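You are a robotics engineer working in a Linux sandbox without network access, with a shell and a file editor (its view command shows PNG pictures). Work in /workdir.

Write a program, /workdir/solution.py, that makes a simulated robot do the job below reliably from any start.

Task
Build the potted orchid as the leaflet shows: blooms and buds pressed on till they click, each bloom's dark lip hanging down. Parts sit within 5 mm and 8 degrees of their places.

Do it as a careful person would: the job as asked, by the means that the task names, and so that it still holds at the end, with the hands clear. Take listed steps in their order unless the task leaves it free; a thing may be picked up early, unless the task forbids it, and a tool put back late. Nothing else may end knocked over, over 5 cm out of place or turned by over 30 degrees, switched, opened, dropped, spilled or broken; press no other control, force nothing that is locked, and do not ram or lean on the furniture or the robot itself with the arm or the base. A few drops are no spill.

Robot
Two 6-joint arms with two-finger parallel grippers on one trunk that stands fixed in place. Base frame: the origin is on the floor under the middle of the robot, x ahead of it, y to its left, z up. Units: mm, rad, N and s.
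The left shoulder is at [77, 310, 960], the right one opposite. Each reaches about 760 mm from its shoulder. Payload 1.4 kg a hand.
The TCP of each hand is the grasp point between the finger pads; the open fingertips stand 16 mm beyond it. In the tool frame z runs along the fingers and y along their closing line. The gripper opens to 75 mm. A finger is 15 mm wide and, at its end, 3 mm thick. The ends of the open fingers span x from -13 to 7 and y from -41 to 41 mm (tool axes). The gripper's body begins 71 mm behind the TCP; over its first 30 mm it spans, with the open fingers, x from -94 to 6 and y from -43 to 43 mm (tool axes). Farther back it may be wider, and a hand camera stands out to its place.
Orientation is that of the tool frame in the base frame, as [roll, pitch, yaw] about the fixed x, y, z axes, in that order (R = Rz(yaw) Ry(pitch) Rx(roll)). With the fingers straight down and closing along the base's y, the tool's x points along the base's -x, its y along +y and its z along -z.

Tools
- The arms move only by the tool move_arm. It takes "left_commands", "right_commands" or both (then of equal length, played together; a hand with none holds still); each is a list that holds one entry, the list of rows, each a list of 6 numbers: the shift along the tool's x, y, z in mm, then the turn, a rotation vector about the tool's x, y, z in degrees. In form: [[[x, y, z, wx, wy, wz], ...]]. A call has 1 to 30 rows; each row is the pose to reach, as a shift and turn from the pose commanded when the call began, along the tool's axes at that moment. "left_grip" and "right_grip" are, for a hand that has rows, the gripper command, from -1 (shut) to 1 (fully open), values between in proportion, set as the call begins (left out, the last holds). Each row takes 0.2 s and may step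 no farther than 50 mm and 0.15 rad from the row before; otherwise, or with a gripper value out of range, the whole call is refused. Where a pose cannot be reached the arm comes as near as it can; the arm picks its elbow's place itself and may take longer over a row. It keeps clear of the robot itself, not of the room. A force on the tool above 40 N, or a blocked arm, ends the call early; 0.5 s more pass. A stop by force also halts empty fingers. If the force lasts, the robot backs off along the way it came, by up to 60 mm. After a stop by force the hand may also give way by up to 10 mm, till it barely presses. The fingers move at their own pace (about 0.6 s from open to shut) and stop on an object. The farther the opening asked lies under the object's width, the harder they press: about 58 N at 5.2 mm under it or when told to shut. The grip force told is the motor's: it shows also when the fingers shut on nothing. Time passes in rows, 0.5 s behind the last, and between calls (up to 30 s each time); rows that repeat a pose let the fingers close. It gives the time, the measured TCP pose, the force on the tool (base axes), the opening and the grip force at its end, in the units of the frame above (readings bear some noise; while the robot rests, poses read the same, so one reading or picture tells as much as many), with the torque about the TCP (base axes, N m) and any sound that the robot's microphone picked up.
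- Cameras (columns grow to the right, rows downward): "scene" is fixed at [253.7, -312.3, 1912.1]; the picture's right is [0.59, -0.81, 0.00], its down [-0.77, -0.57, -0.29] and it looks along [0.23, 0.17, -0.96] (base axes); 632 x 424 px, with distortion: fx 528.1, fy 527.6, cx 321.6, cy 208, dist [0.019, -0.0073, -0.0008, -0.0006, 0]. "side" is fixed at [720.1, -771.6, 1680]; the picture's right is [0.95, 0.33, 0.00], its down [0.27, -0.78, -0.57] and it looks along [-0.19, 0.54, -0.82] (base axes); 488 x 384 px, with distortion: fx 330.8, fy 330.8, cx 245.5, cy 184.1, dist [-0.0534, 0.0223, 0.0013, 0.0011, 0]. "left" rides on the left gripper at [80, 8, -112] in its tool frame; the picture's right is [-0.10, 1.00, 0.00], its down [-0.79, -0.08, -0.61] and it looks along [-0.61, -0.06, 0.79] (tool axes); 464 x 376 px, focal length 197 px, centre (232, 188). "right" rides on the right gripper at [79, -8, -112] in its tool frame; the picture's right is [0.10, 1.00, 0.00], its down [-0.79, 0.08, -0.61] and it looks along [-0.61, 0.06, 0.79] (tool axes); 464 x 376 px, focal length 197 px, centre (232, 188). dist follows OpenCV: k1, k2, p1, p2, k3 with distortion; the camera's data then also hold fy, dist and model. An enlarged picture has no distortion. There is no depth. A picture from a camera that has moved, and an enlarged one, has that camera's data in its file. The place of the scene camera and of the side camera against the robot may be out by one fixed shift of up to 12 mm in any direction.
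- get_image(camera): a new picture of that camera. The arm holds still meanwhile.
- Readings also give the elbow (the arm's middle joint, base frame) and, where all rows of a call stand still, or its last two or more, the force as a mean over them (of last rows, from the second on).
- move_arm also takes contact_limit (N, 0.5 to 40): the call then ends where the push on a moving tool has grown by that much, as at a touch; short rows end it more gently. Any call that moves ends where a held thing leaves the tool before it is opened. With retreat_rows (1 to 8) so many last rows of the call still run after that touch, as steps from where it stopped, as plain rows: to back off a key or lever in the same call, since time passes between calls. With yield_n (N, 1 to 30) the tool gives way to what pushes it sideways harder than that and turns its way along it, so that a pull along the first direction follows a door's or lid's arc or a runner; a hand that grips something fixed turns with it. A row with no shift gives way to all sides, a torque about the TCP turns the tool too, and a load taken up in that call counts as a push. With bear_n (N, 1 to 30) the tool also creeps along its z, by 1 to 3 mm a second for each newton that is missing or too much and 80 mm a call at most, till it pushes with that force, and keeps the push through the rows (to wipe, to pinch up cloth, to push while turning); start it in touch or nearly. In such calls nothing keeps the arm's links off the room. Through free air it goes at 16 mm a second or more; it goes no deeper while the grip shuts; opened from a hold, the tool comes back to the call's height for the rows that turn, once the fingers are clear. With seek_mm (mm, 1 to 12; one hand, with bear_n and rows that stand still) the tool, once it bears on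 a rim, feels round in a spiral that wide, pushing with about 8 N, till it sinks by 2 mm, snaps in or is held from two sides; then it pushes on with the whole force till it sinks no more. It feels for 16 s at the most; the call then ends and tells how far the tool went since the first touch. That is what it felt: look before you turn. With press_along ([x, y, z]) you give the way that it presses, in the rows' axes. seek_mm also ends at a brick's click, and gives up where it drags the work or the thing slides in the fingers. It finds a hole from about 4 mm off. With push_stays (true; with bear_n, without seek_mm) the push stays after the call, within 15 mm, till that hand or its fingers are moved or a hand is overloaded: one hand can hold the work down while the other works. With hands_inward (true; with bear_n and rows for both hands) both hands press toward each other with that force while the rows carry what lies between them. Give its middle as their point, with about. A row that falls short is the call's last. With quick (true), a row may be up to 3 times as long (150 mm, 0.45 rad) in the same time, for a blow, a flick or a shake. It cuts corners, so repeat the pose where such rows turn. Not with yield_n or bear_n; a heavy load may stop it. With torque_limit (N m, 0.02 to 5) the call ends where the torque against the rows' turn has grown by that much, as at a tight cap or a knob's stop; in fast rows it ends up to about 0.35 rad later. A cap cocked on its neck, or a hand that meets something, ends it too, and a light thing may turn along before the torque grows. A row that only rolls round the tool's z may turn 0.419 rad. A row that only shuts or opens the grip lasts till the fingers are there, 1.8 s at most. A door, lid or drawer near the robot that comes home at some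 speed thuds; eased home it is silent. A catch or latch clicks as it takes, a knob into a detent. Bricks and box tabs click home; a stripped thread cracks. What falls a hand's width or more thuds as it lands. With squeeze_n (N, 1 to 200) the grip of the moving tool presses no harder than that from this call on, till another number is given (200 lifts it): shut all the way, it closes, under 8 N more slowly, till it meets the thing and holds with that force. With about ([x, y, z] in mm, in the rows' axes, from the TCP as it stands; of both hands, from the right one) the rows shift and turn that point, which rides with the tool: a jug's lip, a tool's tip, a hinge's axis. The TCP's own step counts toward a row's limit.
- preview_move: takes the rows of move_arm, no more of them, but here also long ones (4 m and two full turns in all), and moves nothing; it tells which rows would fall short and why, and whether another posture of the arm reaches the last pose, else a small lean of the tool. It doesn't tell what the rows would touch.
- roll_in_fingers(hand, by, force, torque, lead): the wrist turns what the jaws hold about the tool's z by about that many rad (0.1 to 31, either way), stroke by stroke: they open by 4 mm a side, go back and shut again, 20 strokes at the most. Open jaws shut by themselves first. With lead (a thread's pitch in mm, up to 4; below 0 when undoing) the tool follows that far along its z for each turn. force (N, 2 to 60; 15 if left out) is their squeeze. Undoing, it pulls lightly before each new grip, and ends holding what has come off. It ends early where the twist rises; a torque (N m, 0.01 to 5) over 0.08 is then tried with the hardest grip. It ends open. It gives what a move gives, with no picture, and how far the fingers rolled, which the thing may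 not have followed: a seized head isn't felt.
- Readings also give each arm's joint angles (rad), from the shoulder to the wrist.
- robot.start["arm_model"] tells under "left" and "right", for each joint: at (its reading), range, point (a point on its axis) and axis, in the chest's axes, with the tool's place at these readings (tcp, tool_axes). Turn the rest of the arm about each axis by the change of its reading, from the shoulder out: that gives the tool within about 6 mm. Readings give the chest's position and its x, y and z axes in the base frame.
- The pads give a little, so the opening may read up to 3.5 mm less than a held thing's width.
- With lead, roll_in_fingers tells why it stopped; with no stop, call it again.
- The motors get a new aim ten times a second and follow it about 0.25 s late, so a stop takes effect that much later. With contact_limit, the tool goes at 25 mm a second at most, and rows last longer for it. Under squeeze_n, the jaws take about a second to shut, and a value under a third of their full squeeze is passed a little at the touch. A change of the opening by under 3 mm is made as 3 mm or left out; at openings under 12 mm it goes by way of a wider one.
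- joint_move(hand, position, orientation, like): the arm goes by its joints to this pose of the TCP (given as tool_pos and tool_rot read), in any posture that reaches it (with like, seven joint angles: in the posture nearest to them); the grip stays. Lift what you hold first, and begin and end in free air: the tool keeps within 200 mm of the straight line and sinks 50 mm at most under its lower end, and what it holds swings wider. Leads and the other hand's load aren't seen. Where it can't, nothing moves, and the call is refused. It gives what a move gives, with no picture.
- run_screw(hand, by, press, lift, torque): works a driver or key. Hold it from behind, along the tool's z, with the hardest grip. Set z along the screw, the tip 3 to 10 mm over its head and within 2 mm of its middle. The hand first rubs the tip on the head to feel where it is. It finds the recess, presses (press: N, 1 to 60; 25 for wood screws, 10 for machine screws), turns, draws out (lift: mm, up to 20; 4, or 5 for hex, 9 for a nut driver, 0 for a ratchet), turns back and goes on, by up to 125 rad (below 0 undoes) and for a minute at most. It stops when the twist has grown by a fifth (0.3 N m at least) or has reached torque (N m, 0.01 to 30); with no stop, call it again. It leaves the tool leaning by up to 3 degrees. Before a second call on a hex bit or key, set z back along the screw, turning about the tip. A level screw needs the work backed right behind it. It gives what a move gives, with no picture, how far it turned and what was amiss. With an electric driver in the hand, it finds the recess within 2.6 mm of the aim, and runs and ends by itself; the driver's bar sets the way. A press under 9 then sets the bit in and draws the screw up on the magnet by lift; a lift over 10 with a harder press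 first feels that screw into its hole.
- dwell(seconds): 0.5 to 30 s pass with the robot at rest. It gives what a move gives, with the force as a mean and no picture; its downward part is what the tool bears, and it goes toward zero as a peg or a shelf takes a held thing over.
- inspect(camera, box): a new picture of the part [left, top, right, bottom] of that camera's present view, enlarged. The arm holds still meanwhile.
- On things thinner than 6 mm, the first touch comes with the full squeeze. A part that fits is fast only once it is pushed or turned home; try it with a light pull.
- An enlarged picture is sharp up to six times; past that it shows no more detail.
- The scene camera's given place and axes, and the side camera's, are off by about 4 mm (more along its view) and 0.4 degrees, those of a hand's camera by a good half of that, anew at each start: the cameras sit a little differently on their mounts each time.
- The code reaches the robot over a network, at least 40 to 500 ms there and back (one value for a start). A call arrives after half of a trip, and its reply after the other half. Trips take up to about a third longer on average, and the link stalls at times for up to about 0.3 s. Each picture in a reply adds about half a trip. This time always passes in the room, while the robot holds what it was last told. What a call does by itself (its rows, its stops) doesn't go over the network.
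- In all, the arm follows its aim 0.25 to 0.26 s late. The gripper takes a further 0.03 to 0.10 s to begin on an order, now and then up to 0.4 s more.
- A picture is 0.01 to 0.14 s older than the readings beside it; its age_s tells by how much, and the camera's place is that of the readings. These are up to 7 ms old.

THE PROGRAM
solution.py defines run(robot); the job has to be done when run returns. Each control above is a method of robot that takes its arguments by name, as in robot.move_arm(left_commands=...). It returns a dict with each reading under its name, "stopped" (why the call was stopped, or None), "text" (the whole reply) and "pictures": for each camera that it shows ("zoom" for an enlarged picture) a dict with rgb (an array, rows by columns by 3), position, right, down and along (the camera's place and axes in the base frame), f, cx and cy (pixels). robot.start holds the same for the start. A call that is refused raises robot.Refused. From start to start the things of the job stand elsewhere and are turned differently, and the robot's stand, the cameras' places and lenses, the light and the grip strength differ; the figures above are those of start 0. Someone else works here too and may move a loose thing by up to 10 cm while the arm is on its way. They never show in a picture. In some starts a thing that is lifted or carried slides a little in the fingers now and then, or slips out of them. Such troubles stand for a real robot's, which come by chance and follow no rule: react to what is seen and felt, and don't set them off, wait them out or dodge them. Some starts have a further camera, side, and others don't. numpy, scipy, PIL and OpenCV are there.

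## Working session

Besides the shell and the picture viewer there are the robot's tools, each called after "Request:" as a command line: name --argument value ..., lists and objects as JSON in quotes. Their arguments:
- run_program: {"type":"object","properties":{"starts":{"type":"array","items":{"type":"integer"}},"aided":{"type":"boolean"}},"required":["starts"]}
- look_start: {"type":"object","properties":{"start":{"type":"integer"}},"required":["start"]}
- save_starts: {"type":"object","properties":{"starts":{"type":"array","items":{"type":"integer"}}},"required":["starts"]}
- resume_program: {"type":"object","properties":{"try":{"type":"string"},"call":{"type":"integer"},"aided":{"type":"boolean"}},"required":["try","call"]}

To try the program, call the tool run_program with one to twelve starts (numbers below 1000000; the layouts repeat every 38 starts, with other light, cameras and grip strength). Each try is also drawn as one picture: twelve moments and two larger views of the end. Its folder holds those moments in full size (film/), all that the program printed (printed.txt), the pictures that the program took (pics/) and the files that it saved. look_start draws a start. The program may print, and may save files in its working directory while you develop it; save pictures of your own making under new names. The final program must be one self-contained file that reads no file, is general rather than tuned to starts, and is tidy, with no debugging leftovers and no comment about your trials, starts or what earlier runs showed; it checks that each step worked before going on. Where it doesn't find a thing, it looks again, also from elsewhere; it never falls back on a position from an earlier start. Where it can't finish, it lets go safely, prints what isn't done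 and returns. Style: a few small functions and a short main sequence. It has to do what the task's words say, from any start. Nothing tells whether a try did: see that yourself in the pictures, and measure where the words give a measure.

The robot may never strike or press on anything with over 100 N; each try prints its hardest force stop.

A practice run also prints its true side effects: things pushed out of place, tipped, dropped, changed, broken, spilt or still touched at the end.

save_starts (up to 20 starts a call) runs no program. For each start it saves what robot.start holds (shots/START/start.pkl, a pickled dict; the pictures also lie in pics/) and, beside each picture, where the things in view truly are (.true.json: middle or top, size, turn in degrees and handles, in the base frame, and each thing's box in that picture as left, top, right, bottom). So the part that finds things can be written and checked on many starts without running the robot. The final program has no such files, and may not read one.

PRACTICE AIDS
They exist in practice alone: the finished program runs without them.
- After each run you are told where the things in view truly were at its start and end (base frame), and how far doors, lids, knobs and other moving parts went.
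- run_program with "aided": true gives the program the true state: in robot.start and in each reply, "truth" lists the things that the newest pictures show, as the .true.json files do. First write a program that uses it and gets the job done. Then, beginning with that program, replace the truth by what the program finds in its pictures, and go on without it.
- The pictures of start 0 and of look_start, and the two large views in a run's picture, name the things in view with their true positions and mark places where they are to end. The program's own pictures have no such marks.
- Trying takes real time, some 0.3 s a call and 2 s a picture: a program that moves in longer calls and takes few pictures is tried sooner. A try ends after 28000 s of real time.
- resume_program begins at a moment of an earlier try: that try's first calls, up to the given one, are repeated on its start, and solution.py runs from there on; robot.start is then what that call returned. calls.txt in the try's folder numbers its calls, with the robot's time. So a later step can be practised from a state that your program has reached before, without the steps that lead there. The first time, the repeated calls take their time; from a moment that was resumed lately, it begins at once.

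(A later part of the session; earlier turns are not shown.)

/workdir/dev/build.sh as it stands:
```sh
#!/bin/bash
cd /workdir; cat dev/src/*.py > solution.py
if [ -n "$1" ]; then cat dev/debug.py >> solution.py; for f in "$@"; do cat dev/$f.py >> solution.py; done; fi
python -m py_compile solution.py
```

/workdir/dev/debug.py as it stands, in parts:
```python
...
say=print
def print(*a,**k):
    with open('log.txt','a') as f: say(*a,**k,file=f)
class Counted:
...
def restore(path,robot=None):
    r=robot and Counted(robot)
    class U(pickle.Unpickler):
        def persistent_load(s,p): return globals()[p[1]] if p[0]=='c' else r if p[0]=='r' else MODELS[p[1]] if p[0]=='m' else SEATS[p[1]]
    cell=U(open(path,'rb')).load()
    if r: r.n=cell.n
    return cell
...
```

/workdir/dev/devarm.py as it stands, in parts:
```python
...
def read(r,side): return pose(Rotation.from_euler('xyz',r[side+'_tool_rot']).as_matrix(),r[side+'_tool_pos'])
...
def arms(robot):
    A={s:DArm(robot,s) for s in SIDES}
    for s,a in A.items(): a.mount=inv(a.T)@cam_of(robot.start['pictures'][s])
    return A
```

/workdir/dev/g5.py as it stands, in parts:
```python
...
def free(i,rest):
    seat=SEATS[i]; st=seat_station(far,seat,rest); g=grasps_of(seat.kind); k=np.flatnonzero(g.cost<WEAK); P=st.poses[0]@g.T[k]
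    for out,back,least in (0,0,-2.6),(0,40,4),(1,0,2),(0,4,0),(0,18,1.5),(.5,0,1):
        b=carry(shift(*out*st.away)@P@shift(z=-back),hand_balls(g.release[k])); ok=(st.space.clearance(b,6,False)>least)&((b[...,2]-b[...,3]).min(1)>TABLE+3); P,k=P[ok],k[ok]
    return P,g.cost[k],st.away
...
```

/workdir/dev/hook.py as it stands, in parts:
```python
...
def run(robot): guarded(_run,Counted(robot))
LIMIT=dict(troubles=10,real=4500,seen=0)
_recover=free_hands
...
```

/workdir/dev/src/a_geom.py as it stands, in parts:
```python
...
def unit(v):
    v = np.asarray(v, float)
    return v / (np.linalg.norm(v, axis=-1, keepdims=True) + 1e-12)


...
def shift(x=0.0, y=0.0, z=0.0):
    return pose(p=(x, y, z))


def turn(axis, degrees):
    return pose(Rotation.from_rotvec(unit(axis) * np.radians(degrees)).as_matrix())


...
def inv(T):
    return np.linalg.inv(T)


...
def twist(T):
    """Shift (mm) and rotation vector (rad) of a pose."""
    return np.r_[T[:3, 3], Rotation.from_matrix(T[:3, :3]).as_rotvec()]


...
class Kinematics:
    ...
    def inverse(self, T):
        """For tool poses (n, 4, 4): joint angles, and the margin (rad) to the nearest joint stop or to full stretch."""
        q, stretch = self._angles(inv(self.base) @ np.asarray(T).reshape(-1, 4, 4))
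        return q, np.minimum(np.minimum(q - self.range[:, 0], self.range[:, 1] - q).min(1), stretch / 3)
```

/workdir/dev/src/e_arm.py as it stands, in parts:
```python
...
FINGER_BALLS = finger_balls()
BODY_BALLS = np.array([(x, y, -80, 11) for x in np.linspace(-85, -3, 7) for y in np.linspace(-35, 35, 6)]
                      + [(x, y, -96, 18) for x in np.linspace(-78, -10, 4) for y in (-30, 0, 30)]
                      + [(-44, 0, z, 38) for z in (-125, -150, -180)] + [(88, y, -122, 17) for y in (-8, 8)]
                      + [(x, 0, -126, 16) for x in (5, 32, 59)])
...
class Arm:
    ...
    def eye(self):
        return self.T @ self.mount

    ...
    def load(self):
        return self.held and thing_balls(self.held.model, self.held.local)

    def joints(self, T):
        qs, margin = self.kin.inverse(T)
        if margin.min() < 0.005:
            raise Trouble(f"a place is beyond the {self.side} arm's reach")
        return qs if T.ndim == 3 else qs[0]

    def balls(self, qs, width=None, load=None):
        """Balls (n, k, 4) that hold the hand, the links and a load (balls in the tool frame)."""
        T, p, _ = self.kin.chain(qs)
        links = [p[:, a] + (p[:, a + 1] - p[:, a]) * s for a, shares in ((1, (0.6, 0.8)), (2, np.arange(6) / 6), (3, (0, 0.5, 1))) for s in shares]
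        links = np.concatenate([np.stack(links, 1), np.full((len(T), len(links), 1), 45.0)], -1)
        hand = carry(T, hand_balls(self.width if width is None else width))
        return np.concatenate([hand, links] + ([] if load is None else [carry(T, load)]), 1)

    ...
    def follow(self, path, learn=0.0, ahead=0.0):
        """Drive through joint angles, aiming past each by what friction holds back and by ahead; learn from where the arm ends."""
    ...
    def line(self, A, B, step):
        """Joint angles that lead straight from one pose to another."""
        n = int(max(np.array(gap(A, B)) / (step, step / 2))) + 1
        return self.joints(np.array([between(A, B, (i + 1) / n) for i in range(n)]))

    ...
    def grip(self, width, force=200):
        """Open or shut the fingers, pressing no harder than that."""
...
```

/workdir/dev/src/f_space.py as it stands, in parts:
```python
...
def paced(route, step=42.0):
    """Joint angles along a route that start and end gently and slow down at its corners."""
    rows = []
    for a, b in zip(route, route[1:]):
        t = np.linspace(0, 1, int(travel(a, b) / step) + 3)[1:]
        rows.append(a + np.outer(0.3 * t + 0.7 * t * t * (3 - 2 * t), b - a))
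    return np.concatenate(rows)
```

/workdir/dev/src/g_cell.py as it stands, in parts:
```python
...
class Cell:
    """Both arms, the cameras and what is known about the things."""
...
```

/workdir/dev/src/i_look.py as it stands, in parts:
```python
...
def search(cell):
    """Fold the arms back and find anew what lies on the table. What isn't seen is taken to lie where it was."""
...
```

```bash
cd /workdir; sed -i 's/real=4500/real=5400/' dev/hook.py; grep -n "real" dev/hook.py | cut -c1-160; dev/build.sh hook; python -m pyflakes solution.py 2>/dev/null | head
```

```text
72:    say('done',len(CELL[0].done),'troubles',LIMIT['seen'],'calls',R[0].n,'t',R[0].last['t'],'pics',R[0].pics,'cpu',round(time.process_time()),'real',round(ti
75:LIMIT=dict(troubles=10,real=5400,seen=0)
83:    if time.time()-T00>LIMIT['real']: checkpoint(cell,'c_end'); raise RuntimeError('time')
```

Request:
run_program --starts '[2,9,11,5]'

```text
start 2: the program ran to its end; ended at 3979 s after 2038 calls; force stops 0; side effects: none; picture: runs/038_start2/film.png
truly, at the start (base frame, mm): orchid pot middle [480.0, -4.0, 779.0], turned 84.0 degrees; long orchid leaf middle [379.0, -69.0, 755.0], turned -109.0 degrees; long orchid leaf middle [378.0, 88.0, 770.0], turned -1.0 degrees; short orchid leaf middle [356.0, 20.0, 770.0], turned -1.0 degrees; short orchid leaf middle [289.0, -121.0, 762.0], turned 4.0 degrees; tall flower spike middle [622.0, 333.0, 759.0], turned -36.0 degrees; short flower spike middle [503.0, -347.0, 759.0], turned -105.0 degrees; orchid bloom middle [291.0, 170.0, 749.0], turned 78.0 degrees; orchid bloom middle [410.0, 182.0, 757.0], turned -57.0 degrees; orchid bloom middle [310.0, 267.0, 750.0], turned -179.0 degrees; orchid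 bloom middle [549.0, 116.0, 749.0], turned 162.0 degrees; orchid bloom middle [341.0, 332.0, 757.0], turned -82.0 degrees; orchid bloom middle [415.0, 330.0, 757.0], turned -137.0 degrees; orchid bud middle [273.0, 430.0, 747.0], turned -141.0 degrees; orchid bloom middle [341.0, -187.0, 757.0], turned -98.0 degrees; orchid bloom middle [298.0, -341.0, 749.0], turned -100.0 degrees
truly, at the end (base frame, mm): orchid pot middle [485.0, -4.0, 779.0], turned 89.0 degrees; long orchid leaf middle [487.0, 87.0, 818.0], turned 89.0 degrees; long orchid leaf middle [483.0, -95.0, 818.0], turned -91.0 degrees; short orchid leaf middle [550.0, -5.0, 819.0], turned -1.0 degrees; short orchid leaf middle [420.0, -2.0, 819.0], turned 179.0 degrees; tall flower spike middle [480.0, 101.0, 897.0], turned -91.0 degrees; short flower spike middle [479.0, -99.0, 882.0], turned -91.0 degrees; orchid bloom middle [468.0, 82.0, 990.0], turned -91.0 degrees; orchid bloom middle [470.0, -61.0, 889.0], turned -91.0 degrees; orchid bloom middle [470.0, 128.0, 962.0], turned -91.0 degrees; orchid bloom middle [471.0, -44.0, 941.0], turned -91.0 degrees; orchid bloom middle [470.0, 50.0, 893.0], turned -91.0 degrees; orchid bloom middle [468.0, 30.0, 943.0], turned -91.0 degrees; orchid bud middle [466.0, 191.0, 984.0], turned -91.0 degrees; orchid bloom middle [469.0, 152.0, 1012.0], turned -91.0 degrees; orchid bloom middle [469.0, -103.0, 982.0], turned -91.0 degrees
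ep, seat)
    ~~~~~~~^^^^^^^^^^^^^^^^^^^^^^^^
  File "solution.py", line 2607, in attempt
    return _attempt2(cell,step,*details,**k)
  File "solution.py", line 2590, in attempt
    return _attempt(cell,step,*details,**k)
  File "solution.py", line 2446, in attempt
    free_hands(cell)
    ~~~~~~~~~~^^^^^^
  File "solution.py", line 2602, in free_hands
    if LIMIT['seen']>LIMIT['troubles']: checkpoint(cell,'c_end'); raise RuntimeError('too many troubles')
                                                                  ^^^^^^^^^^^^^^^^^^^^^^^^^^^^^^^^^^^^^^^
RuntimeError: too many troubles

done 18 troubles 11 calls 2033 t 3978.4 pics 792 cpu 505 real 4941

start 9: the program ran to its end; ended at 3607 s after 1808 calls; force stops 0; side effects: none; picture: runs/038_start9/film.png
truly, at the start (base frame, mm): orchid pot middle [510.0, -86.0, 779.0], turned 108.0 degrees; long orchid leaf middle [325.0, -84.0, 770.0], turned 0.0 degrees; long orchid leaf middle [325.0, 52.0, 770.0], turned 0.0 degrees; short orchid leaf middle [305.0, -16.0, 770.0], turned 0.0 degrees; short orchid leaf middle [217.0, -118.0, 749.0], turned 87.0 degrees; tall flower spike middle [465.0, 270.0, 759.0], turned -30.0 degrees; short flower spike middle [545.0, -378.0, 759.0], turned -97.0 degrees; orchid bloom middle [249.0, 123.0, 749.0], turned -166.0 degrees; orchid bloom middle [442.0, 22.0, 749.0], turned -21.0 degrees; orchid bloom middle [258.0, 189.0, 757.0], turned 147.0 degrees; orchid bloom middle [309.0, 483.0, 749.0], turned 95.0 degrees; orchid bloom middle [265.0, 261.0, 757.0], turned -76.0 degrees; orchid bloom middle [339.0, 266.0, 757.0], turned -131.0 degrees; orchid bud middle [283.0, 408.0, 747.0], turned 133.0 degrees; orchid bloom middle [398.0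, -148.0, 749.0], turned -157.0 degrees; orchid bloom middle [322.0, -222.0, 757.0], turned -146.0 degrees
truly, at the end (base frame, mm): orchid pot middle [484.0, -130.0, 779.0], turned 91.0 degrees; long orchid leaf middle [486.0, -221.0, 818.0], turned -89.0 degrees; long orchid leaf middle [483.0, -39.0, 818.0], turned 91.0 degrees; short orchid leaf middle [549.0, -129.0, 819.0], turned 1.0 degrees; short orchid leaf middle [420.0, -131.0, 819.0], turned -179.0 degrees; tall flower spike middle [477.0, -26.0, 897.0], turned -89.0 degrees; short flower spike middle [483.0, -226.0, 882.0], turned -89.0 degrees; orchid bloom middle [467.0, -45.0, 991.0], turned -89.0 degrees; orchid bloom middle [466.0, 25.0, 1012.0], turned -89.0 degrees; orchid bloom middle [468.0, -43.0, 937.0], turned -89.0 degrees; orchid bloom middle [474.0, -224.0, 929.0], turned -89.0 degrees; orchid bloom middle [469.0, -97.0, 943.0], turned -89.0 degrees; orchid bloom middle [469.0, -77.0, 893.0], turned -89.0 degrees; orchid bud middle [462.0, 64.0, 984.0], turned 91.0 degrees; orchid bloom middle [473.0, -171.0, 941.0], turned -89.0 degrees; orchid bloom middle [467.0, 1.0, 962.0], turned -89.0 degrees
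ep, seat)
    ~~~~~~~^^^^^^^^^^^^^^^^^^^^^^^^
  File "solution.py", line 2607, in attempt
    return _attempt2(cell,step,*details,**k)
  File "solution.py", line 2590, in attempt
    return _attempt(cell,step,*details,**k)
  File "solution.py", line 2446, in attempt
    free_hands(cell)
    ~~~~~~~~~~^^^^^^
  File "solution.py", line 2602, in free_hands
    if LIMIT['seen']>LIMIT['troubles']: checkpoint(cell,'c_end'); raise RuntimeError('too many troubles')
                                                                  ^^^^^^^^^^^^^^^^^^^^^^^^^^^^^^^^^^^^^^^
RuntimeError: too many troubles

done 18 troubles 11 calls 1808 t 3607.0 pics 748 cpu 457 real 4191

start 11: the program ran to its end; ended at 4438 s after 1766 calls; force stops 0; side effects: orchid leaf3 on the floor; picture: runs/038_start11/film.png
truly, at the start (base frame, mm): orchid pot middle [611.0, 41.0, 779.0], turned -89.0 degrees; long orchid leaf middle [425.0, 16.0, 770.0], turned 0.0 degrees; long orchid leaf middle [425.0, 152.0, 770.0], turned 0.0 degrees; short orchid leaf middle [405.0, 84.0, 770.0], turned 0.0 degrees; short orchid leaf middle [321.0, -59.0, 753.0], turned -63.0 degrees; tall flower spike middle [661.0, 352.0, 759.0], turned -63.0 degrees; short flower spike middle [570.0, -244.0, 759.0], turned -176.0 degrees; orchid bloom middle [384.0, 249.0, 757.0], turned -89.0 degrees; orchid bloom middle [458.0, 250.0, 757.0], turned -54.0 degrees; orchid bloom middle [342.0, 294.0, 749.0], turned 98.0 degrees; orchid bloom middle [569.0, 135.0, 749.0], turned -100.0 degrees; orchid bloom middle [432.0, 555.0, 749.0], turned 107.0 degrees; orchid bloom middle [328.0, 384.0, 749.0], turned 129.0 degrees; orchid bud middle [398.0, 433.0, 755.0], turned -63.0 degrees; orchid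 bloom middle [309.0, -339.0, 749.0], turned -136.0 degrees; orchid bloom middle [349.0, -134.0, 749.0], turned -173.0 degrees
truly, at the end (base frame, mm): orchid pot middle [481.0, -44.0, 779.0], turned -96.0 degrees; long orchid leaf middle [472.0, -134.0, 818.0], turned -96.0 degrees; long orchid leaf middle [491.0, 46.0, 818.0], turned 84.0 degrees; short orchid leaf middle [546.0, -51.0, 819.0], turned -6.0 degrees; short orchid leaf middle [175.0, -401.0, 13.0], turned -96.0 degrees; tall flower spike middle [488.0, 60.0, 898.0], turned -96.0 degrees; short flower spike middle [467.0, -138.0, 882.0], turned -96.0 degrees; orchid bloom middle [477.0, 42.0, 991.0], turned -96.0 degrees; orchid bloom middle [481.0, 88.0, 962.0], turned -96.0 degrees; orchid bloom middle [484.0, 112.0, 1012.0], turned -96.0 degrees; orchid bloom middle [462.0, -99.0, 889.0], turned -96.0 degrees; orchid bloom middle [471.0, -9.0, 943.0], turned -96.0 degrees; orchid bloom middle [473.0, 11.0, 893.0], turned -96.0 degrees; orchid bud middle [484.0, 152.0, 985.0], turned 84.0 degrees; orchid bloom middle [458.0, -141.0, 982.0], turned -96.0 degrees; orchid bloom middle [464.0, -82.0, 941.0], turned -96.0 degrees
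ep, seat)
    ~~~~~~~^^^^^^^^^^^^^^^^^^^^^^^^
  File "solution.py", line 2607, in attempt
    return _attempt2(cell,step,*details,**k)
  File "solution.py", line 2590, in attempt
    return _attempt(cell,step,*details,**k)
  File "solution.py", line 2446, in attempt
    free_hands(cell)
    ~~~~~~~~~~^^^^^^
  File "solution.py", line 2602, in free_hands
    if LIMIT['seen']>LIMIT['troubles']: checkpoint(cell,'c_end'); raise RuntimeError('too many troubles')
                                                                  ^^^^^^^^^^^^^^^^^^^^^^^^^^^^^^^^^^^^^^^
RuntimeError: too many troubles

done 17 troubles 11 calls 1765 t 4431.2 pics 706 cpu 431 real 4849

start 5: the program ran to its end; ended at 2945 s after 1475 calls; force stops 0; side effects: orchid short bud is still touched; picture: runs/038_start5/film.png
truly, at the start (base frame, mm): orchid pot middle [470.0, 34.0, 779.0], turned -69.0 degrees; long orchid leaf middle [325.0, -34.0, 770.0], turned 0.0 degrees; long orchid leaf middle [325.0, 102.0, 770.0], turned 0.0 degrees; short orchid leaf middle [305.0, 34.0, 770.0], turned 0.0 degrees; short orchid leaf middle [305.0, -102.0, 770.0], turned 0.0 degrees; tall flower spike middle [470.0, 299.0, 759.0], turned -25.0 degrees; short flower spike middle [516.0, -326.0, 759.0], turned -153.0 degrees; orchid bloom middle [280.0, 205.0, 757.0], turned -88.0 degrees; orchid bloom middle [354.0, 207.0, 757.0], turned -53.0 degrees; orchid bloom middle [278.0, 279.0, 757.0], turned -108.0 degrees; orchid bloom middle [352.0, 281.0, 757.0], turned -38.0 degrees; orchid bloom middle [227.0, 356.0, 749.0], turned -29.0 degrees; orchid bloom middle [350.0, 355.0, 757.0], turned -133.0 degrees; orchid bud middle [317.0, 525.0, 747.0], turned 53.0 degrees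; orchid bloom middle [215.0, -231.0, 749.0], turned -155.0 degrees; orchid bloom middle [367.0, -171.0, 757.0], turned -57.0 degrees
truly, at the end (base frame, mm): orchid pot middle [464.0, -85.0, 779.0], turned -89.0 degrees; long orchid leaf middle [466.0, -175.0, 818.0], turned -89.0 degrees; long orchid leaf middle [463.0, 6.0, 818.0], turned 91.0 degrees; short orchid leaf middle [400.0, -86.0, 819.0], turned -179.0 degrees; short orchid leaf middle [305.0, -101.0, 770.0], turned 0.0 degrees; tall flower spike middle [456.0, 20.0, 897.0], turned -89.0 degrees; short flower spike middle [462.0, -180.0, 882.0], turned -89.0 degrees; orchid bloom middle [444.0, 46.0, 962.0], turned -89.0 degrees; orchid bloom middle [443.0, 71.0, 1012.0], turned -89.0 degrees; orchid bloom middle [447.0, -51.0, 943.0], turned -89.0 degrees; orchid bloom middle [445.0, 0.0, 990.0], turned -89.0 degrees; orchid bloom middle [446.0, 3.0, 936.0], turned -89.0 degrees; orchid bloom middle [448.0, -31.0, 893.0], turned -89.0 degrees; orchid bud middle [439.0, 110.0, 984.0], turned 92.0 degrees; orchid bloom middle [451.0, -125.0, 941.0], turned -89.0 degrees; orchid bloom middle [452.0, -178.0, 928.0], turned -89.0 degrees
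ep, seat)
    ~~~~~~~^^^^^^^^^^^^^^^^^^^^^^^^
  File "solution.py", line 2607, in attempt
    return _attempt2(cell,step,*details,**k)
  File "solution.py", line 2590, in attempt
    return _attempt(cell,step,*details,**k)
  File "solution.py", line 2446, in attempt
    free_hands(cell)
    ~~~~~~~~~~^^^^^^
  File "solution.py", line 2602, in free_hands
    if LIMIT['seen']>LIMIT['troubles']: checkpoint(cell,'c_end'); raise RuntimeError('too many troubles')
                                                                  ^^^^^^^^^^^^^^^^^^^^^^^^^^^^^^^^^^^^^^^
RuntimeError: too many troubles

done 17 troubles 11 calls 1475 t 2944.6 pics 569 cpu 377 real 3748
```

```bash
cd /workdir; for s in 2 9 11 5; do echo == $s; grep -n "TROUBLE\|heard: thud\|^CHECKPOINT" runs/038_start$s/log.txt | awk '/CHECKPOINT/{c=$2" t"$6; next} {sub(/^[0-9]+: */,""); print c, $0}' | cut -c1-150; done
```

```text
== 2
c_place_pot t156 [101|235] TROUBLE the fingers missed a long leaf
c_place_pot t156 [136|292] TROUBLE the fingers missed a long leaf
c_place_pot t156 [171|351] TROUBLE the fingers missed a long leaf
c_place_pot t156 [206|413] TROUBLE the fingers missed a long leaf
c_build_step00 t413 [223] TXT heard: thud
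c_build_step00 t413 [223|477] TROUBLE a long leaf isn't in the hand
c_build_step11 t1690 [916|1829] TROUBLE the right arm fell short: out of reach
c_build_step11 t1690 [918|1835] TROUBLE the right arm fell short: out of reach
c_build_step11 t1690 [981|1960] TROUBLE a bud isn't in the hand
c_build_step11 t1690 [1194|2288] TROUBLE the bud doesn't go in
c_build_step11 t1690 [1255|2392] TROUBLE no hand gets to pinch the bud
c_build_step12 t2423 [1424|2667] TROUBLE the short spike doesn't go in
c_build_step12 t2423 [1426] TXT heard: thud
c_build_step12 t2423 [1426|2669] TROUBLE a short spike isn't in the hand
c_build_step18 t3664 [1923|3760] TROUBLE no bud is left on the table
c_build_step18 t3664 [1978|3869] TROUBLE no bud is left on the table
c_build_step18 t3664 [2033|3978] TROUBLE no bud is left on the table
== 9
c_build_step00 t194 [117|280] TROUBLE the hands can't pass a long leaf on
c_build_step15 t1832 [941|1980] TROUBLE the right arm has no free way
c_build_step15 t1832 [955] TXT heard: thud
c_build_step15 t1832 [963|2008] TROUBLE the bloom isn't in its seat
c_build_step15 t1832 [1018|2097] TROUBLE no hand gets to pinch the bloom
c_build_step16 t2146 [1081|2230] TROUBLE the fingers missed a bloom
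c_build_step16 t2146 [1106|2257] TROUBLE a bloom isn't where it was
c_build_step17 t2441 [1248|2549] TROUBLE no bloom is left on the table
c_build_step17 t2441 [1314|2662] TROUBLE no bloom is left on the table
c_build_step17 t2441 [1379|2772] TROUBLE no bloom is left on the table
c_build_step17 t2441 [1445|2884] TROUBLE no bloom is left on the table
c_build_step18 t2884 [1479|2967] TROUBLE the hands can't pass a bud on
c_build_step17b t3289 [1676|3386] TROUBLE no bloom is left on the table
c_build_step17b t3289 [1742|3497] TROUBLE no bloom is left on the table
c_build_step17b t3289 [1808|3607] TROUBLE no bloom is left on the table
== 11
c_build_step00 t424 [172|499] TROUBLE the right arm fell short: out of reach
c_build_step02 t766 [300] TXT heard: thud, thud, thud
c_build_step02 t766 [300|802] TROUBLE the fingers missed a short leaf
c_build_step02 t766 [326|850] TROUBLE a short leaf isn't where it was
c_build_step03 t1039 [462|1158] TROUBLE no short leaf is left on the table
c_build_step03 t1039 [523|1307] TROUBLE a short leaf isn't where it was
c_build_step03 t1039 [594|1470] TROUBLE no short leaf is left on the table
c_build_step03 t1039 [665|1634] TROUBLE no short leaf is left on the table
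c_build_step15 t3131 [1291|3235] TROUBLE a place is beyond the right arm's reach
c_build_step17 t3425 [1407|3556] TROUBLE the fingers missed a bloom
c_build_step18 t3786 [1520|3853] TROUBLE a bud isn't in the hand
c_build_step18 t3786 [1599|4026] TROUBLE the right arm fell short: out of reach
c_build_step18 t3786 [1603] TXT heard: thud
c_build_step18 t3786 [1614|4059] TROUBLE the bud isn't in its seat
c_build_step03b t4403 [1743|4402] TROUBLE no grasp takes a short leaf to its place
c_build_step03b t4403 [1765|4431] TROUBLE no grasp takes a short leaf to its place
== 5
c_build_step00 t208 [96|253] TROUBLE the left arm fell short: out of reach
c_build_step00 t208 [229|474] TROUBLE the right arm fell short: out of reach
c_build_step00 t208 [371|708] TROUBLE the long leaf doesn't go in
c_build_step02 t938 [525|1003] TROUBLE the hands can't pass a short leaf on
c_build_step02 t938 [556|1071] TROUBLE the hands can't pass a short leaf on
c_build_step02 t938 [584|1119] TROUBLE the hands can't pass a short leaf on
c_build_step02 t938 [612|1171] TROUBLE the hands can't pass a short leaf on
c_build_step16 t2508 [1287|2552] TROUBLE the fingers missed a bloom
c_build_step18 t2801 [1465|2928] TROUBLE the left arm fell short: out of reach
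c_build_step18 t2801 [1468|2933] TROUBLE the left arm fell short: out of reach
c_build_step18 t2801 [1470|2935] TROUBLE the left arm fell short: out of reach
c_build_step18 t2801 [1473|2942] TROUBLE the left arm fell short: out of reach
c_build_step18 t2801 [1475|2944] TROUBLE the left arm fell short: out of reach
```

```bash
cd /workdir; for s in 2 9 11 5; do echo == $s; grep "^CHECKPOINT" runs/038_start$s/log.txt | awk '{sub(/c_build_step/,"",$2); printf "%s:%s/%s ", $2,$4,$NF}'; echo; done
```

```text
== 2
c_prepare:0/0 c_calibrate:22/42 c_place_pot:69/166 c_make_room:206/497 00:206/518 01:319/803 02:374/928 03:449/1142 04:514/1298 05:570/1473 06:616/1617 07:658/1746 08:703/1891 09:763/2062 10:806/2198 11:857/2372 12:1273/3289 13:1510/3798 14:1577/3985 15:1657/4215 16:1726/4389 17:1814/4587 18:1880/4729 c_end:2033/4941 
== 9
c_prepare:0/0 c_calibrate:11/25 c_place_pot:59/150 c_make_room:87/214 00:87/238 01:170/469 02:228/595 03:280/714 04:337/839 05:375/930 06:418/1057 07:458/1185 08:504/1329 09:547/1476 10:592/1614 11:638/1754 12:680/1880 13:741/2072 14:812/2326 15:876/2536 16:1046/2895 17:1202/3194 18:1445/3538 c_review:1582/3802 17b:1631/3929 c_end:1808/4191 
== 11
c_prepare:0/0 c_calibrate:11/26 c_place_pot:60/172 c_make_room:129/383 00:148/470 01:248/775 02:287/886 03:415/1218 04:665/1755 05:723/1953 06:766/2111 07:845/2410 08:898/2580 09:942/2729 10:990/2843 11:1035/2963 12:1077/3083 13:1118/3203 14:1181/3382 15:1250/3575 16:1320/3771 17:1367/3911 18:1501/4309 c_review:1693/4733 03b:1743/4820 c_end:1765/4849 
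== 5
c_prepare:0/0 c_calibrate:11/20 c_place_pot:62/155 c_make_room:91/229 00:91/254 01:427/1064 02:495/1225 03:612/1523 04:679/1670 05:718/1768 06:762/1894 07:809/2042 08:857/2179 09:902/2336 10:946/2472 11:991/2605 12:1034/2732 13:1090/2855 14:1131/2956 15:1180/3075 16:1270/3283 17:1340/3440 18:1409/3604 c_end:1475/3748 
```

```bash
cd /workdir; for s in 2 11 5; do echo == $s; grep -B5 "TROUBLE the .* arm fell short\|beyond the" runs/038_start$s/log.txt | grep -v "locate\|offset" | cut -c1-260; done | head -90
```

```text
== 2
  [915] TXT right hand out of reach, approached as far as the arm can: row 4 (row 4: the arm would meet the other arm; short by 2.0 mm and 0.07 rad)
  [916] TXT right hand out of reach, approached as far as the arm can: row 1 (row 1: the arm would meet the other arm; short by 19.0 mm and 0.052 rad)
  [916|1829] TROUBLE the right arm fell short: out of reach
--
 [917|1829] find_spare_place right
  [917|1829] -> T[ 405. -286.  753.] cpu 3.5
 [917|1829] lay_down right T[ 405. -286.  753.]
  [918] TXT right hand out of reach, approached as far as the arm can: row 1 (row 1: the arm would meet the other arm; short by 18.0 mm and 0.035 rad)
  [918|1835] TROUBLE the right arm fell short: out of reach
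== 11
  [167|493] approach right  miss [-1.2  0.3 -0.6] 0.4deg F [-0.2, 0.3, 2.5]
  [170] TXT right hand out of reach, approached as far as the arm can: row 2 (row 2: joint 6 at its end (1 is at the shoulder); short by 6.0 mm and 0.017 rad)
  [172|499] TROUBLE the right arm fell short: out of reach
--
  [1284|3219] wiggle left (0,) miss [-0.6  0.3  0.8] 0.1deg F [-1.4, 1.4, -4.7]
  [1286|3219] pinch #15 bloom bloom@[ 467 -129  931]
   [1291|3235] TROUBLE a place is beyond the right arm's reach
--
  [1595|4020] wiggle left (0,) miss [-0.1 -0.1  0.4] 0.1deg F [-5.1, 8.9, 0.9]
  [1597|4020] pinch #18 bud bud@[ 457 -209  967]
  [1599] TXT right hand out of reach, approached as far as the arm can: row 9 (row 9: the arm would meet the other arm; short by 3.0 mm and 0.105 rad)
   [1599|4026] TROUBLE the right arm fell short: out of reach
== 5
[91|207] build_step #0 long leaf
 [91|207] find_stopover long leaf@[329 113 768] S[466. -43. 793.]
  [91|207] -> [1.0,S[ 403. -397.  740.]] cpu 2.8
 [91|207] examine left long leaf@[329 113 768] T[328. 112. 801.]
  [95] TXT left hand out of reach, approached as far as the arm can: row 11 (row 11: joint 4 at its end (1 is at the shoulder); short by 4.0 mm and 0.052 rad)
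  [96|253] TROUBLE the left arm fell short: out of reach
--
  [224|467] wiggle right (2.0,) miss [ 1.3  1.7 10.8] 1.9deg F [2.0, -1.0, -1.2]
  [227] TXT right hand out of reach, approached as far as the arm can: row 12 (row 12: the arm would meet the other arm; short by 5.0 mm and 0.035 rad)
  [229|474] TROUBLE the right arm fell short: out of reach
--
  [1462] TXT left hand out of reach, approached as far as the arm can: row 1 (row 1: the arm would meet the other arm; short by 16.0 mm and 0.035 rad)
  [1464] TXT left hand out of reach, approached as far as the arm can: row 1 (row 1: the arm would meet the other arm; short by 14.0 mm and 0.035 rad)
  [1465|2928] TROUBLE the left arm fell short: out of reach
--
 [1466|2928] find_spare_place left
  [1466|2928] -> T[348. 372. 748.] cpu 2.7
 [1466|2928] lay_down left T[348. 372. 748.]
  [1467] TXT left hand out of reach, approached as far as the arm can: row 1 (row 1: the arm would meet the other arm; short by 14.0 mm and 0.035 rad)
  [1468|2933] TROUBLE the left arm fell short: out of reach
[1468|2933] search
  [1469] TXT left hand out of reach, approached as far as the arm can: row 1 (row 1: the arm would meet the other arm; short by 15.0 mm and 0.035 rad)
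 [1470|2935] TROUBLE the left arm fell short: out of reach
--
 [1471|2935] find_spare_place left
  [1471|2935] -> T[430. 158. 740.] cpu 2.8
 [1471|2935] lay_down left T[430. 158. 740.]
  [1472] TXT left hand out of reach, approached as far as the arm can: row 1 (row 1: the arm would meet the other arm; short by 12.0 mm and 0.035 rad)
  [1473|2942] TROUBLE the left arm fell short: out of reach
[1473|2942] search
  [1474] TXT left hand out of reach, approached as far as the arm can: row 1 (row 1: the arm would meet the other arm; short by 12.0 mm and 0.035 rad)
 [1475|2944] TROUBLE the left arm fell short: out of reach
```

```bash
cd /workdir; sed -n '76,110p' dev/hook.py; ls dev/*.py | tr '\n' ' '; for a in "2 905 918" "5 1452 1466" "5 218 230" ; do set -- $a; awk -v a=$2 -v b=$3 '{match($0,/\[[0-9]+/); n=substr($0,RSTART+1,RLENGTH-1)+0; if(n>=a&&n<=b) print}' runs/038_start$1/log.txt | grep -v "locate\|offset" | cut -c1-170; echo; done
```

```text
_recover=free_hands
def free_hands(cell):
    LIMIT['seen']+=1
    if LIMIT['seen']>LIMIT['troubles']: checkpoint(cell,'c_end'); raise RuntimeError('too many troubles')
    _recover(cell)
_attempt2=attempt
def attempt(cell,step,*details,**k):
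    if time.time()-T00>LIMIT['real']: checkpoint(cell,'c_end'); raise RuntimeError('time')
    return _attempt2(cell,step,*details,**k)
TRACE=[]
_send=Arm.send
def _s(s,poses,**k):
    try: _send(s,poses,**k)
    finally: TRACE.append((R[0].n,s.side,s.nominal.inverse(np.array(poses))[0].astype(np.float32),s.read,s.width,R[0].last[s.side+'_contact_force']))
Arm.send=_s
_guarded=guarded
def guarded(f,*a):
    _guarded(f,*a); pickle.dump(TRACE,open('trace.pkl','wb'))
dev/an1.py dev/an2.py dev/an3.py dev/an4.py dev/an5.py dev/an6.py dev/an7.py dev/an8.py dev/an9.py dev/armerr.py dev/common.py dev/debug.py dev/devarm.py dev/e1.py dev/e2.py dev/e3.py dev/e4.py dev/e5.py dev/e6.py dev/e7.py dev/ed.py dev/f1.py dev/f10.py dev/f11.py dev/f12.py dev/f13.py dev/f2.py dev/f3.py dev/f4.py dev/f5.py dev/f6.py dev/f7.py dev/f8.py dev/f9.py dev/fitbloom.py dev/fitfinger.py dev/fitleaf.py dev/fitpot.py dev/fitpot2.py dev/fitspike.py dev/g1.py dev/g10.py dev/g2.py dev/g3.py dev/g4.py dev/g5.py dev/g6.py dev/g7.py dev/g8.py dev/g9.py dev/hook.py dev/kin0.py dev/mock.py dev/mont.py dev/off.py dev/pegs.py dev/show.py dev/t1.py dev/t2.py dev/t3.py dev/t4.py dev/t5.py dev/t6.py dev/tr.py dev/tr2.py dev/x1.py dev/x10.py dev/x11.py dev/x2.py dev/x3.py dev/x4.py dev/x5.py dev/x6.py dev/x7.py dev/x8.py dev/x8b.py dev/x9.py   [909|1820] approach right  miss [ 0.3  0.9 -0.8] 0.2deg F [-7.3, -7.8, -2.0]
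  [912|1825] wiggle right (0,) miss [ 1.2 -1.4  2.4] 0.4deg F [-6.3, -6.9, 0.2]
  [915] TXT right hand out of reach, approached as far as the arm can: row 4 (row 4: the arm would meet the other arm; short by 2.0 mm and 0.07 rad)
  [916] TXT right hand out of reach, approached as far as the arm can: row 1 (row 1: the arm would meet the other arm; short by 19.0 mm and 0.052 rad)
  [916|1829] TROUBLE the right arm fell short: out of reach
[916|1829] free_hands
 [916|1829] check_hold right
 [917|1829] find_spare_place right
  [917|1829] -> T[ 405. -286.  753.] cpu 3.5
 [917|1829] lay_down right T[ 405. -286.  753.]
  [918] TXT right hand out of reach, approached as far as the arm can: row 1 (row 1: the arm would meet the other arm; short by 18.0 mm and 0.035 rad)
  [918|1835] TROUBLE the right arm fell short: out of reach
[918|1835] search

  [1454|2917] wiggle left (0,) miss [ 1.6 -3.5  8.3] 1.6deg F [-2.7, 4.5, 1.7]
  [1458|2922] approach left  miss [ 0.8 -0.2 -0.4] 0.4deg F [-7.1, 16.2, -2.7]
  [1462] TXT left hand out of reach, approached as far as the arm can: row 1 (row 1: the arm would meet the other arm; short by 16.0 mm and 0.035 rad)
  [1464] TXT left hand out of reach, approached as far as the arm can: row 1 (row 1: the arm would meet the other arm; short by 14.0 mm and 0.035 rad)
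  [1465|2928] TROUBLE the left arm fell short: out of reach
[1465|2928] free_hands
 [1465|2928] check_hold left
 [1466|2928] find_spare_place left
  [1466|2928] -> T[348. 372. 748.] cpu 2.7
 [1466|2928] lay_down left T[348. 372. 748.]

  [220|461] wiggle right (4.0,) miss [-2.   1.5  2.1] 0.6deg F [0.7, -1.4, -0.1]
  [224|467] wiggle right (2.0,) miss [ 1.3  1.7 10.8] 1.9deg F [2.0, -1.0, -1.2]
  [227] TXT right hand out of reach, approached as far as the arm can: row 12 (row 12: the arm would meet the other arm; short by 5.0 mm and 0.035 rad)
  [229|474] TROUBLE the right arm fell short: out of reach
[229|474] free_hands
 [229|474] check_hold right
 [230|474] find_spare_place right
  [230|474] -> T[ 632. -299.  740.] cpu 7.7
 [230|474] lay_down right T[ 632. -299.  740.]
```

```bash
cd /workdir; cat > /tmp/t6.py <<'E'
exec(open('/workdir/dev/common.py').read())
nf=len(FINGER_BALLS)
def name(i):
    if i<2*nf: return 'finger z%.0f'%FINGER_BALLS[i%nf,2]
    i-=2*nf
    if i<len(BODY_BALLS): return 'body%s'%BODY_BALLS[i].round().astype(int)
    return 'link%d'%(i-len(BODY_BALLS))
for s,calls in (2,(912,915,916,918)),(5,(224,227,1458,1462,1464)),(11,(1595,1599)):
    tr=pickle.load(open(f'/workdir/runs/038_start{s}/trace.pkl','rb')); cell=restore(f'/workdir/runs/038_start{s}/c_end.pkl')
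    for c in calls:
        last={}
        for r in tr:
            if r[0]<=c+1: last[r[1]]=r
        mover=max(last.values(),key=lambda r:r[0])
        B={}
        for a in cell.arms:
            k=a.kin; a.kin=a.nominal; r=last[a.side]; B[a.side]=a.balls(r[3],r[4])[0]; 
            if r is mover: B['aim']=a.balls(r[2][-1].astype(float),r[4])[0]
            a.kin=k
        other='left' if mover[1]=='right' else 'right'
        for key in mover[1],'aim':
            D=np.linalg.norm(B[key][:,None,:3]-B[other][None,:,:3],axis=2)-B[key][:,None,3]-B[other][None,:,3]
            i,j=np.unravel_index(D.argmin(),D.shape); D2=D[2*nf:,2*nf:]; i2,j2=np.unravel_index(D2.argmin(),D2.shape)
            print(s,c,mover[0],key,'%.0f'%D.min(),name(i),'|',name(j),'   nonfinger %.0f'%D2.min(),name(i2+2*nf),'|',name(j2+2*nf))
E
python /tmp/t6.py; cat dev/x11.py | head -50
```

```text
2 912 912 right 31 link10 | finger z-50    nonfinger 44 link10 | body[-85   7 -80  11]
2 912 912 aim 28 link10 | finger z-50    nonfinger 45 link10 | body[-85   7 -80  11]
2 915 916 right 12 link10 | finger z-50    nonfinger 25 link10 | body[-85   7 -80  11]
2 915 916 aim 6 link10 | finger z-62    nonfinger 16 link10 | body[-85  -7 -80  11]
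2 916 916 right 12 link10 | finger z-50    nonfinger 25 link10 | body[-85   7 -80  11]
2 916 916 aim 6 link10 | finger z-62    nonfinger 16 link10 | body[-85  -7 -80  11]
2 918 918 right 11 link10 | finger z-50    nonfinger 24 link10 | body[-85   7 -80  11]
2 918 918 aim 464 link3 | finger z-62    nonfinger 467 link2 | body[-85  35 -80  11]
5 224 224 right 62 finger z-50 | finger z14    nonfinger 67 link6 | body[-85  35 -80  11]
5 224 224 aim 62 finger z-50 | finger z14    nonfinger 67 link6 | body[-85  35 -80  11]
5 227 228 right 62 finger z-50 | finger z14    nonfinger 66 link6 | body[-85  35 -80  11]
5 227 228 aim 57 link6 | finger z-62    nonfinger 63 link5 | body[-85  35 -80  11]
5 1458 1458 left 18 link10 | body[  88    8 -122   17]    nonfinger 18 link10 | body[  88    8 -122   17]
5 1458 1458 aim 25 link10 | body[  88    8 -122   17]    nonfinger 25 link10 | body[  88    8 -122   17]
5 1462 1463 left 15 link10 | body[  88   -8 -122   17]    nonfinger 15 link10 | body[  88   -8 -122   17]
5 1462 1463 aim 21 link10 | body[  88   -8 -122   17]    nonfinger 21 link10 | body[  88   -8 -122   17]
5 1464 1465 left 15 link10 | body[  88   -8 -122   17]    nonfinger 15 link10 | body[  88   -8 -122   17]
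5 1464 1465 aim 11 link10 | body[  88   -8 -122   17]    nonfinger 11 link10 | body[  88   -8 -122   17]
11 1595 1595 left 33 link10 | finger z-36    nonfinger 65 link10 | body[-71  35 -80  11]
11 1595 1595 aim 34 link10 | finger z-16    nonfinger 70 link10 | body[-71  35 -80  11]
11 1599 1600 left 12 link10 | finger z14    nonfinger 77 link10 | body[ -3  35 -80  11]
11 1599 1600 aim 10 link10 | finger z14    nonfinger 80 link10 | body[ -3  35 -80  11]
import re
def pv(arm,poses):
    steps=[(twist(inv(arm.command)@T)*np.repeat([1,180/np.pi],3)).tolist() for T in poses]
    try: return R[0].r.preview_move(**{arm.side+'_commands':[steps]})['text']
    except Exception as e: return 'EXC %s'%e
def first(txt):
    m=re.search(r'rows? (\d+)',txt); return int(m[1]) if m else None

def run(robot):
    cell=Cell(Counted(robot)); L,Rt=cell.arms; rng=np.random.default_rng(1); out=[]
    for arm in cell.arms: arm.follow(paced([arm.q,PARKS[0]]))
    Rt.grip(45); Rt.follow(paced([Rt.q,Rt.joints(shift(380,-150,900)@turn(Y,180))]))
    while len(out)<260:
        O=turn(Z,rng.uniform(-180,180))@turn(Y,rng.uniform(0,45))@turn(Z,rng.uniform(-180,180))@turn(Y,180); y=rng.uniform(-560,100)
        if len(out)%4: z=rng.uniform(750,880); poses=np.array([shift(x,y,z)@O for x in np.linspace(300,132,29)])
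        else: x=rng.uniform(100,230); poses=np.array([shift(x,y,z)@O for z in np.linspace(950,782,29)])
        q,m=Rt.kin.inverse(poses); n=np.r_[m>0.05,False].argmin()
        if n<20: continue
        txt=pv(Rt,poses[:n]); k=first(txt)
        if k and (k<3 or 'body' not in txt): continue
        out.append((q[:n],k,txt))
    pickle.dump((out,[Rt.balls(q) for q,_,_ in out]),open('probe.pkl','wb'))
```

```bash
cd /workdir; cat > dev/x12.py <<'E'
import re
def rows(arm,poses): return [[(twist(inv(arm.command)@T)*np.repeat([1,180/np.pi],3)).tolist() for T in poses]]
def run(robot):
    cell=Cell(Counted(robot)); L,Rt=cell.arms; rng=np.random.default_rng(1); out=[]; t0=time.time()
    for arm,s in zip(cell.arms,(1,-1)):
        arm.grip(45); arm.follow(paced([arm.q,arm.joints(shift(400,s*380,1050)@turn(Z,-s*20)@turn(Y,135))]))
    def sample(arm,n=400):
        P=np.tile(np.eye(4),(n,1,1)); P[:,:3,:3]=Rotation.random(n,rng).as_matrix(); P[:,:3,3]=rng.uniform((300,-280,800),(600,280,1150),(n,3))
        q,m=arm.kin.inverse(P); k=(m>0.15)&(P[:,2,2]<0.4); return P[k],q[k]
    bad=0
    while len(out)<700 and time.time()-t0<240:
        (PL,qL),(PR,qR)=sample(L),sample(Rt)
        for i in range(min(len(PL),len(PR))):
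            A,B=(L,Rt) if rng.random()<.5 else (Rt,L); (PA,qA),(PB,qB)=((PL[i],qL[i]),(PR[i],qR[i]))[::1 if A is L else -1]
            bA,bB=A.balls(qA)[0],B.balls(qB)[0]
            D=np.linalg.norm(bA[:,None,:3]-bB[None,:,:3],axis=2)-bA[:,None,3]-bB[None,:,3]; a,b=np.unravel_index(D.argmin(),D.shape)
            if not 0<D.min()<170: continue
            u=unit(bA[a,:3]-bB[b,:3]); line=np.array([shift(*u*(D.min()-g))@PB for g in np.linspace(100,-30,27)])
            q,m=B.kin.inverse(line); n=np.r_[m>0.06,False].argmin()
            if n<22: continue
            seqB=np.r_[[B.command],line[:n]]; seqA=np.array([PA]*len(seqB))
            try: txt=robot.preview_move(**{A.side+'_commands':rows(A,seqA),B.side+'_commands':rows(B,seqB)})['text']
            except Exception as e: txt='EXC %s'%e
            out.append((A.side,qA,q[:n],txt))
    pickle.dump((out,robot.start),open('probe.pkl','wb')); say(len(out),time.time()-t0); [say(o[-1][:300]) for o in out[:4]]
E
dev/build.sh x12
```

```text
(no output)
```

Request:
run_program --starts '[5]'

```text
start 5: the program ran to its end; ended at 77 s after 716 calls; force stops 0; side effects: none; picture: runs/039_start5/film.png
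truly, at the start (base frame, mm): orchid pot middle [470.0, 34.0, 779.0], turned -69.0 degrees; long orchid leaf middle [325.0, -34.0, 770.0], turned 0.0 degrees; long orchid leaf middle [325.0, 102.0, 770.0], turned 0.0 degrees; short orchid leaf middle [305.0, 34.0, 770.0], turned 0.0 degrees; short orchid leaf middle [305.0, -102.0, 770.0], turned 0.0 degrees; tall flower spike middle [470.0, 299.0, 759.0], turned -25.0 degrees; short flower spike middle [516.0, -326.0, 759.0], turned -153.0 degrees; orchid bloom middle [280.0, 205.0, 757.0], turned -88.0 degrees; orchid bloom middle [354.0, 207.0, 757.0], turned -53.0 degrees; orchid bloom middle [278.0, 279.0, 757.0], turned -108.0 degrees; orchid bloom middle [352.0, 281.0, 757.0], turned -38.0 degrees; orchid bloom middle [227.0, 356.0, 749.0], turned -29.0 degrees; orchid bloom middle [350.0, 355.0, 757.0], turned -133.0 degrees; orchid bud middle [317.0, 525.0, 747.0], turned 53.0 degrees; orchid bloom middle [215.0, -231.0, 749.0], turned -155.0 degrees; orchid bloom middle [367.0, -171.0, 757.0], turned -57.0 degrees
truly, at the end (base frame, mm): orchid pot middle [470.0, 34.0, 779.0], turned -69.0 degrees; long orchid leaf middle [325.0, -34.0, 770.0], turned 0.0 degrees; long orchid leaf middle [325.0, 102.0, 770.0], turned 0.0 degrees; short orchid leaf middle [305.0, 34.0, 770.0], turned 0.0 degrees; short orchid leaf middle [305.0, -102.0, 770.0], turned 0.0 degrees; tall flower spike middle [470.0, 299.0, 759.0], turned -25.0 degrees; short flower spike middle [516.0, -326.0, 759.0], turned -153.0 degrees; orchid bloom middle [280.0, 205.0, 757.0], turned -88.0 degrees; orchid bloom middle [354.0, 207.0, 757.0], turned -53.0 degrees; orchid bloom middle [278.0, 279.0, 757.0], turned -108.0 degrees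; orchid bloom middle [352.0, 281.0, 757.0], turned -38.0 degrees; orchid bloom middle [227.0, 356.0, 749.0], turned -29.0 degrees; orchid bloom middle [350.0, 355.0, 757.0], turned -133.0 degrees; orchid bud middle [317.0, 525.0, 747.0], turned 53.0 degrees; orchid bloom middle [215.0, -231.0, 749.0], turned -155.0 degrees; orchid bloom middle [367.0, -171.0, 757.0], turned -57.0 degrees
712 162.5525188446045
every row is in reach
right hand would fall short: row 25, 26, 27, 28 (row 25: the arm would meet the other arm; short by 7.0 mm and 0.0 rad; another posture of the arm reaches the last pose)
right hand would fall short: row 20, 21, 22, 23, 24, 25, 26, 27, 28 (row 20: the arm would meet the other arm; short by 6.0 mm and 0.0 rad; another posture of the arm reaches the last pose)
left hand would fall short: row 2, 3, 4, 5, 6, 7, 8, 9, 10, 11, 12, 13, 14, 15, 16, 17, 18, 19, 20, 21, 22, 23, 24, 25, 26, 27, 28 (row 2: the arm would meet the other arm; short by 168.0 mm and 0.279 rad; another posture of the arm reaches the last pose)
```

```bash
cd /workdir
cat > /tmp/t7.py <<'E'
exec(open('/workdir/dev/common.py').read())
import re
out,start=pickle.load(open('/workdir/runs/039_start5/probe.pkl','rb'))
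class F: pass
r=F(); r.start=start; cell=Cell(r); arms={a.side:a for a in cell.arms}
nf=len(FINGER_BALLS)
def name(i):
    if i<2*nf: return 'fin%.0f'%FINGER_BALLS[i%nf,2]
    i-=2*nf
    if i<len(BODY_BALLS): return 'body' if i<42 else 'body2' if i<54 else 'palm%d'%(i-54) if i<57 else 'cam' if i<59 else 'camarm'
    return 'link%d'%(i-len(BODY_BALLS))
data=[];free=[]
for side,qA,qs,txt in out:
    A=arms[side];B=cell.other(A)
    if side+' hand would' in txt or 'EXC' in txt: continue
    m=re.search(r'\(row (\d+): ([^;]*); short by ([\d.]+) mm',txt)
    if not m: free.append((side,qA,qs[-1])); continue
    k=int(m[1])
    if k<4 or 'other arm' not in m[2]: continue
    data.append((side,qA,qs[k-3],qs[k-2],float(m[3])))
print(len(data),len(free)); pickle.dump((data,free),open('/tmp/probe.pkl','wb'))
from collections import defaultdict
G=defaultdict(list)
for side,qA,q0,q1,sh in data:
    A=arms[side];B=cell.other(A); bA,bB=A.balls(qA,45)[0],B.balls(q0,45)[0]
    D=np.linalg.norm(bA[:,None,:3]-bB[None,:,:3],axis=2)-bA[:,None,3]-bB[None,:,3]; a,b=np.unravel_index(D.argmin(),D.shape)
    f=lambda n: 'tip' if n[:3]=='fin' and float(n[3:])>-20 else 'finroot' if n[:3]=='fin' else 'wrist' if n in('link8','link9','link10') else 'fore' if n[:4]=='link' else n[:4]
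    G[tuple(sorted((f(name(a)),f(name(b)))))].append(D.min())
for k,v in sorted(G.items()): print(k,len(v),np.percentile(v,[0,25,50,75,100]).round())
G=defaultdict(list)
for side,qA,q0 in free:
    A=arms[side];B=cell.other(A); bA,bB=A.balls(qA,45)[0],B.balls(q0,45)[0]
    D=np.linalg.norm(bA[:,None,:3]-bB[None,:,:3],axis=2)-bA[:,None,3]-bB[None,:,3]; a,b=np.unravel_index(D.argmin(),D.shape)
    G[tuple(sorted((f(name(a)),f(name(b)))))].append(D.min())
print('free'); print({k:(len(v),round(np.min(v))) for k,v in sorted(G.items())})
E
python /tmp/t7.py
```

```text
305 359
('body', 'finroot') 3 [-25. -22. -20. -20. -20.]
('body', 'tip') 1 [0. 0. 0. 0. 0.]
('body', 'wrist') 5 [-15.  -5.   5.   6.  10.]
('cam', 'cam') 1 [-10. -10. -10. -10. -10.]
('cam', 'finroot') 3 [-20. -20. -20. -17. -15.]
('cam', 'fore') 11 [-6.  5. 20. 33. 65.]
('cam', 'palm') 4 [-25. -25. -25. -20.  -5.]
('cam', 'wrist') 49 [-31. -10.   0.  10.  20.]
('cama', 'finroot') 1 [10. 10. 10. 10. 10.]
('finroot', 'finroot') 6 [-25. -19. -12. -10.   0.]
('finroot', 'fore') 28 [-25.  -5.   4.  36.  60.]
('finroot', 'palm') 10 [-10.  -9.  -5.  -1.  10.]
('finroot', 'tip') 3 [-19. -17. -15. -12. -10.]
('finroot', 'wrist') 72 [-16.  -5.   5.  10.  25.]
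('fore', 'fore') 3 [-8. 12. 32. 43. 55.]
('fore', 'palm') 5 [10. 10. 20. 35. 45.]
('fore', 'tip') 13 [-7. -0.  5. 17. 50.]
('fore', 'wrist') 14 [-10.   1.  17.  47.  65.]
('palm', 'tip') 8 [-15.  -6.  -5.  -5.  -5.]
('palm', 'wrist') 9 [-5. -0.  0.  5. 13.]
('tip', 'wrist') 41 [-15.  -5.   4.  10.  25.]
('wrist', 'wrist') 15 [ 0.  8. 14. 17. 23.]
free
{('body', 'cam'): (9, -30), ('body', 'finroot'): (13, -30), ('body', 'tip'): (13, -18), ('cam', 'cam'): (18, -30), ('cam', 'cama'): (1, -30), ('cam', 'finroot'): (66, -30), ('cam', 'fore'): (2, -30), ('cam', 'palm'): (3, -30), ('cam', 'tip'): (40, -19), ('cam', 'wrist'): (3, -30), ('cama', 'finroot'): (1, -30), ('cama', 'tip'): (2, -14), ('finroot', 'finroot'): (63, -30), ('finroot', 'fore'): (11, -30), ('finroot', 'tip'): (74, -19), ('fore', 'fore'): (1, 12), ('fore', 'tip'): (6, -19), ('fore', 'wrist'): (4, -1), ('tip', 'tip'): (29, -7)}
```

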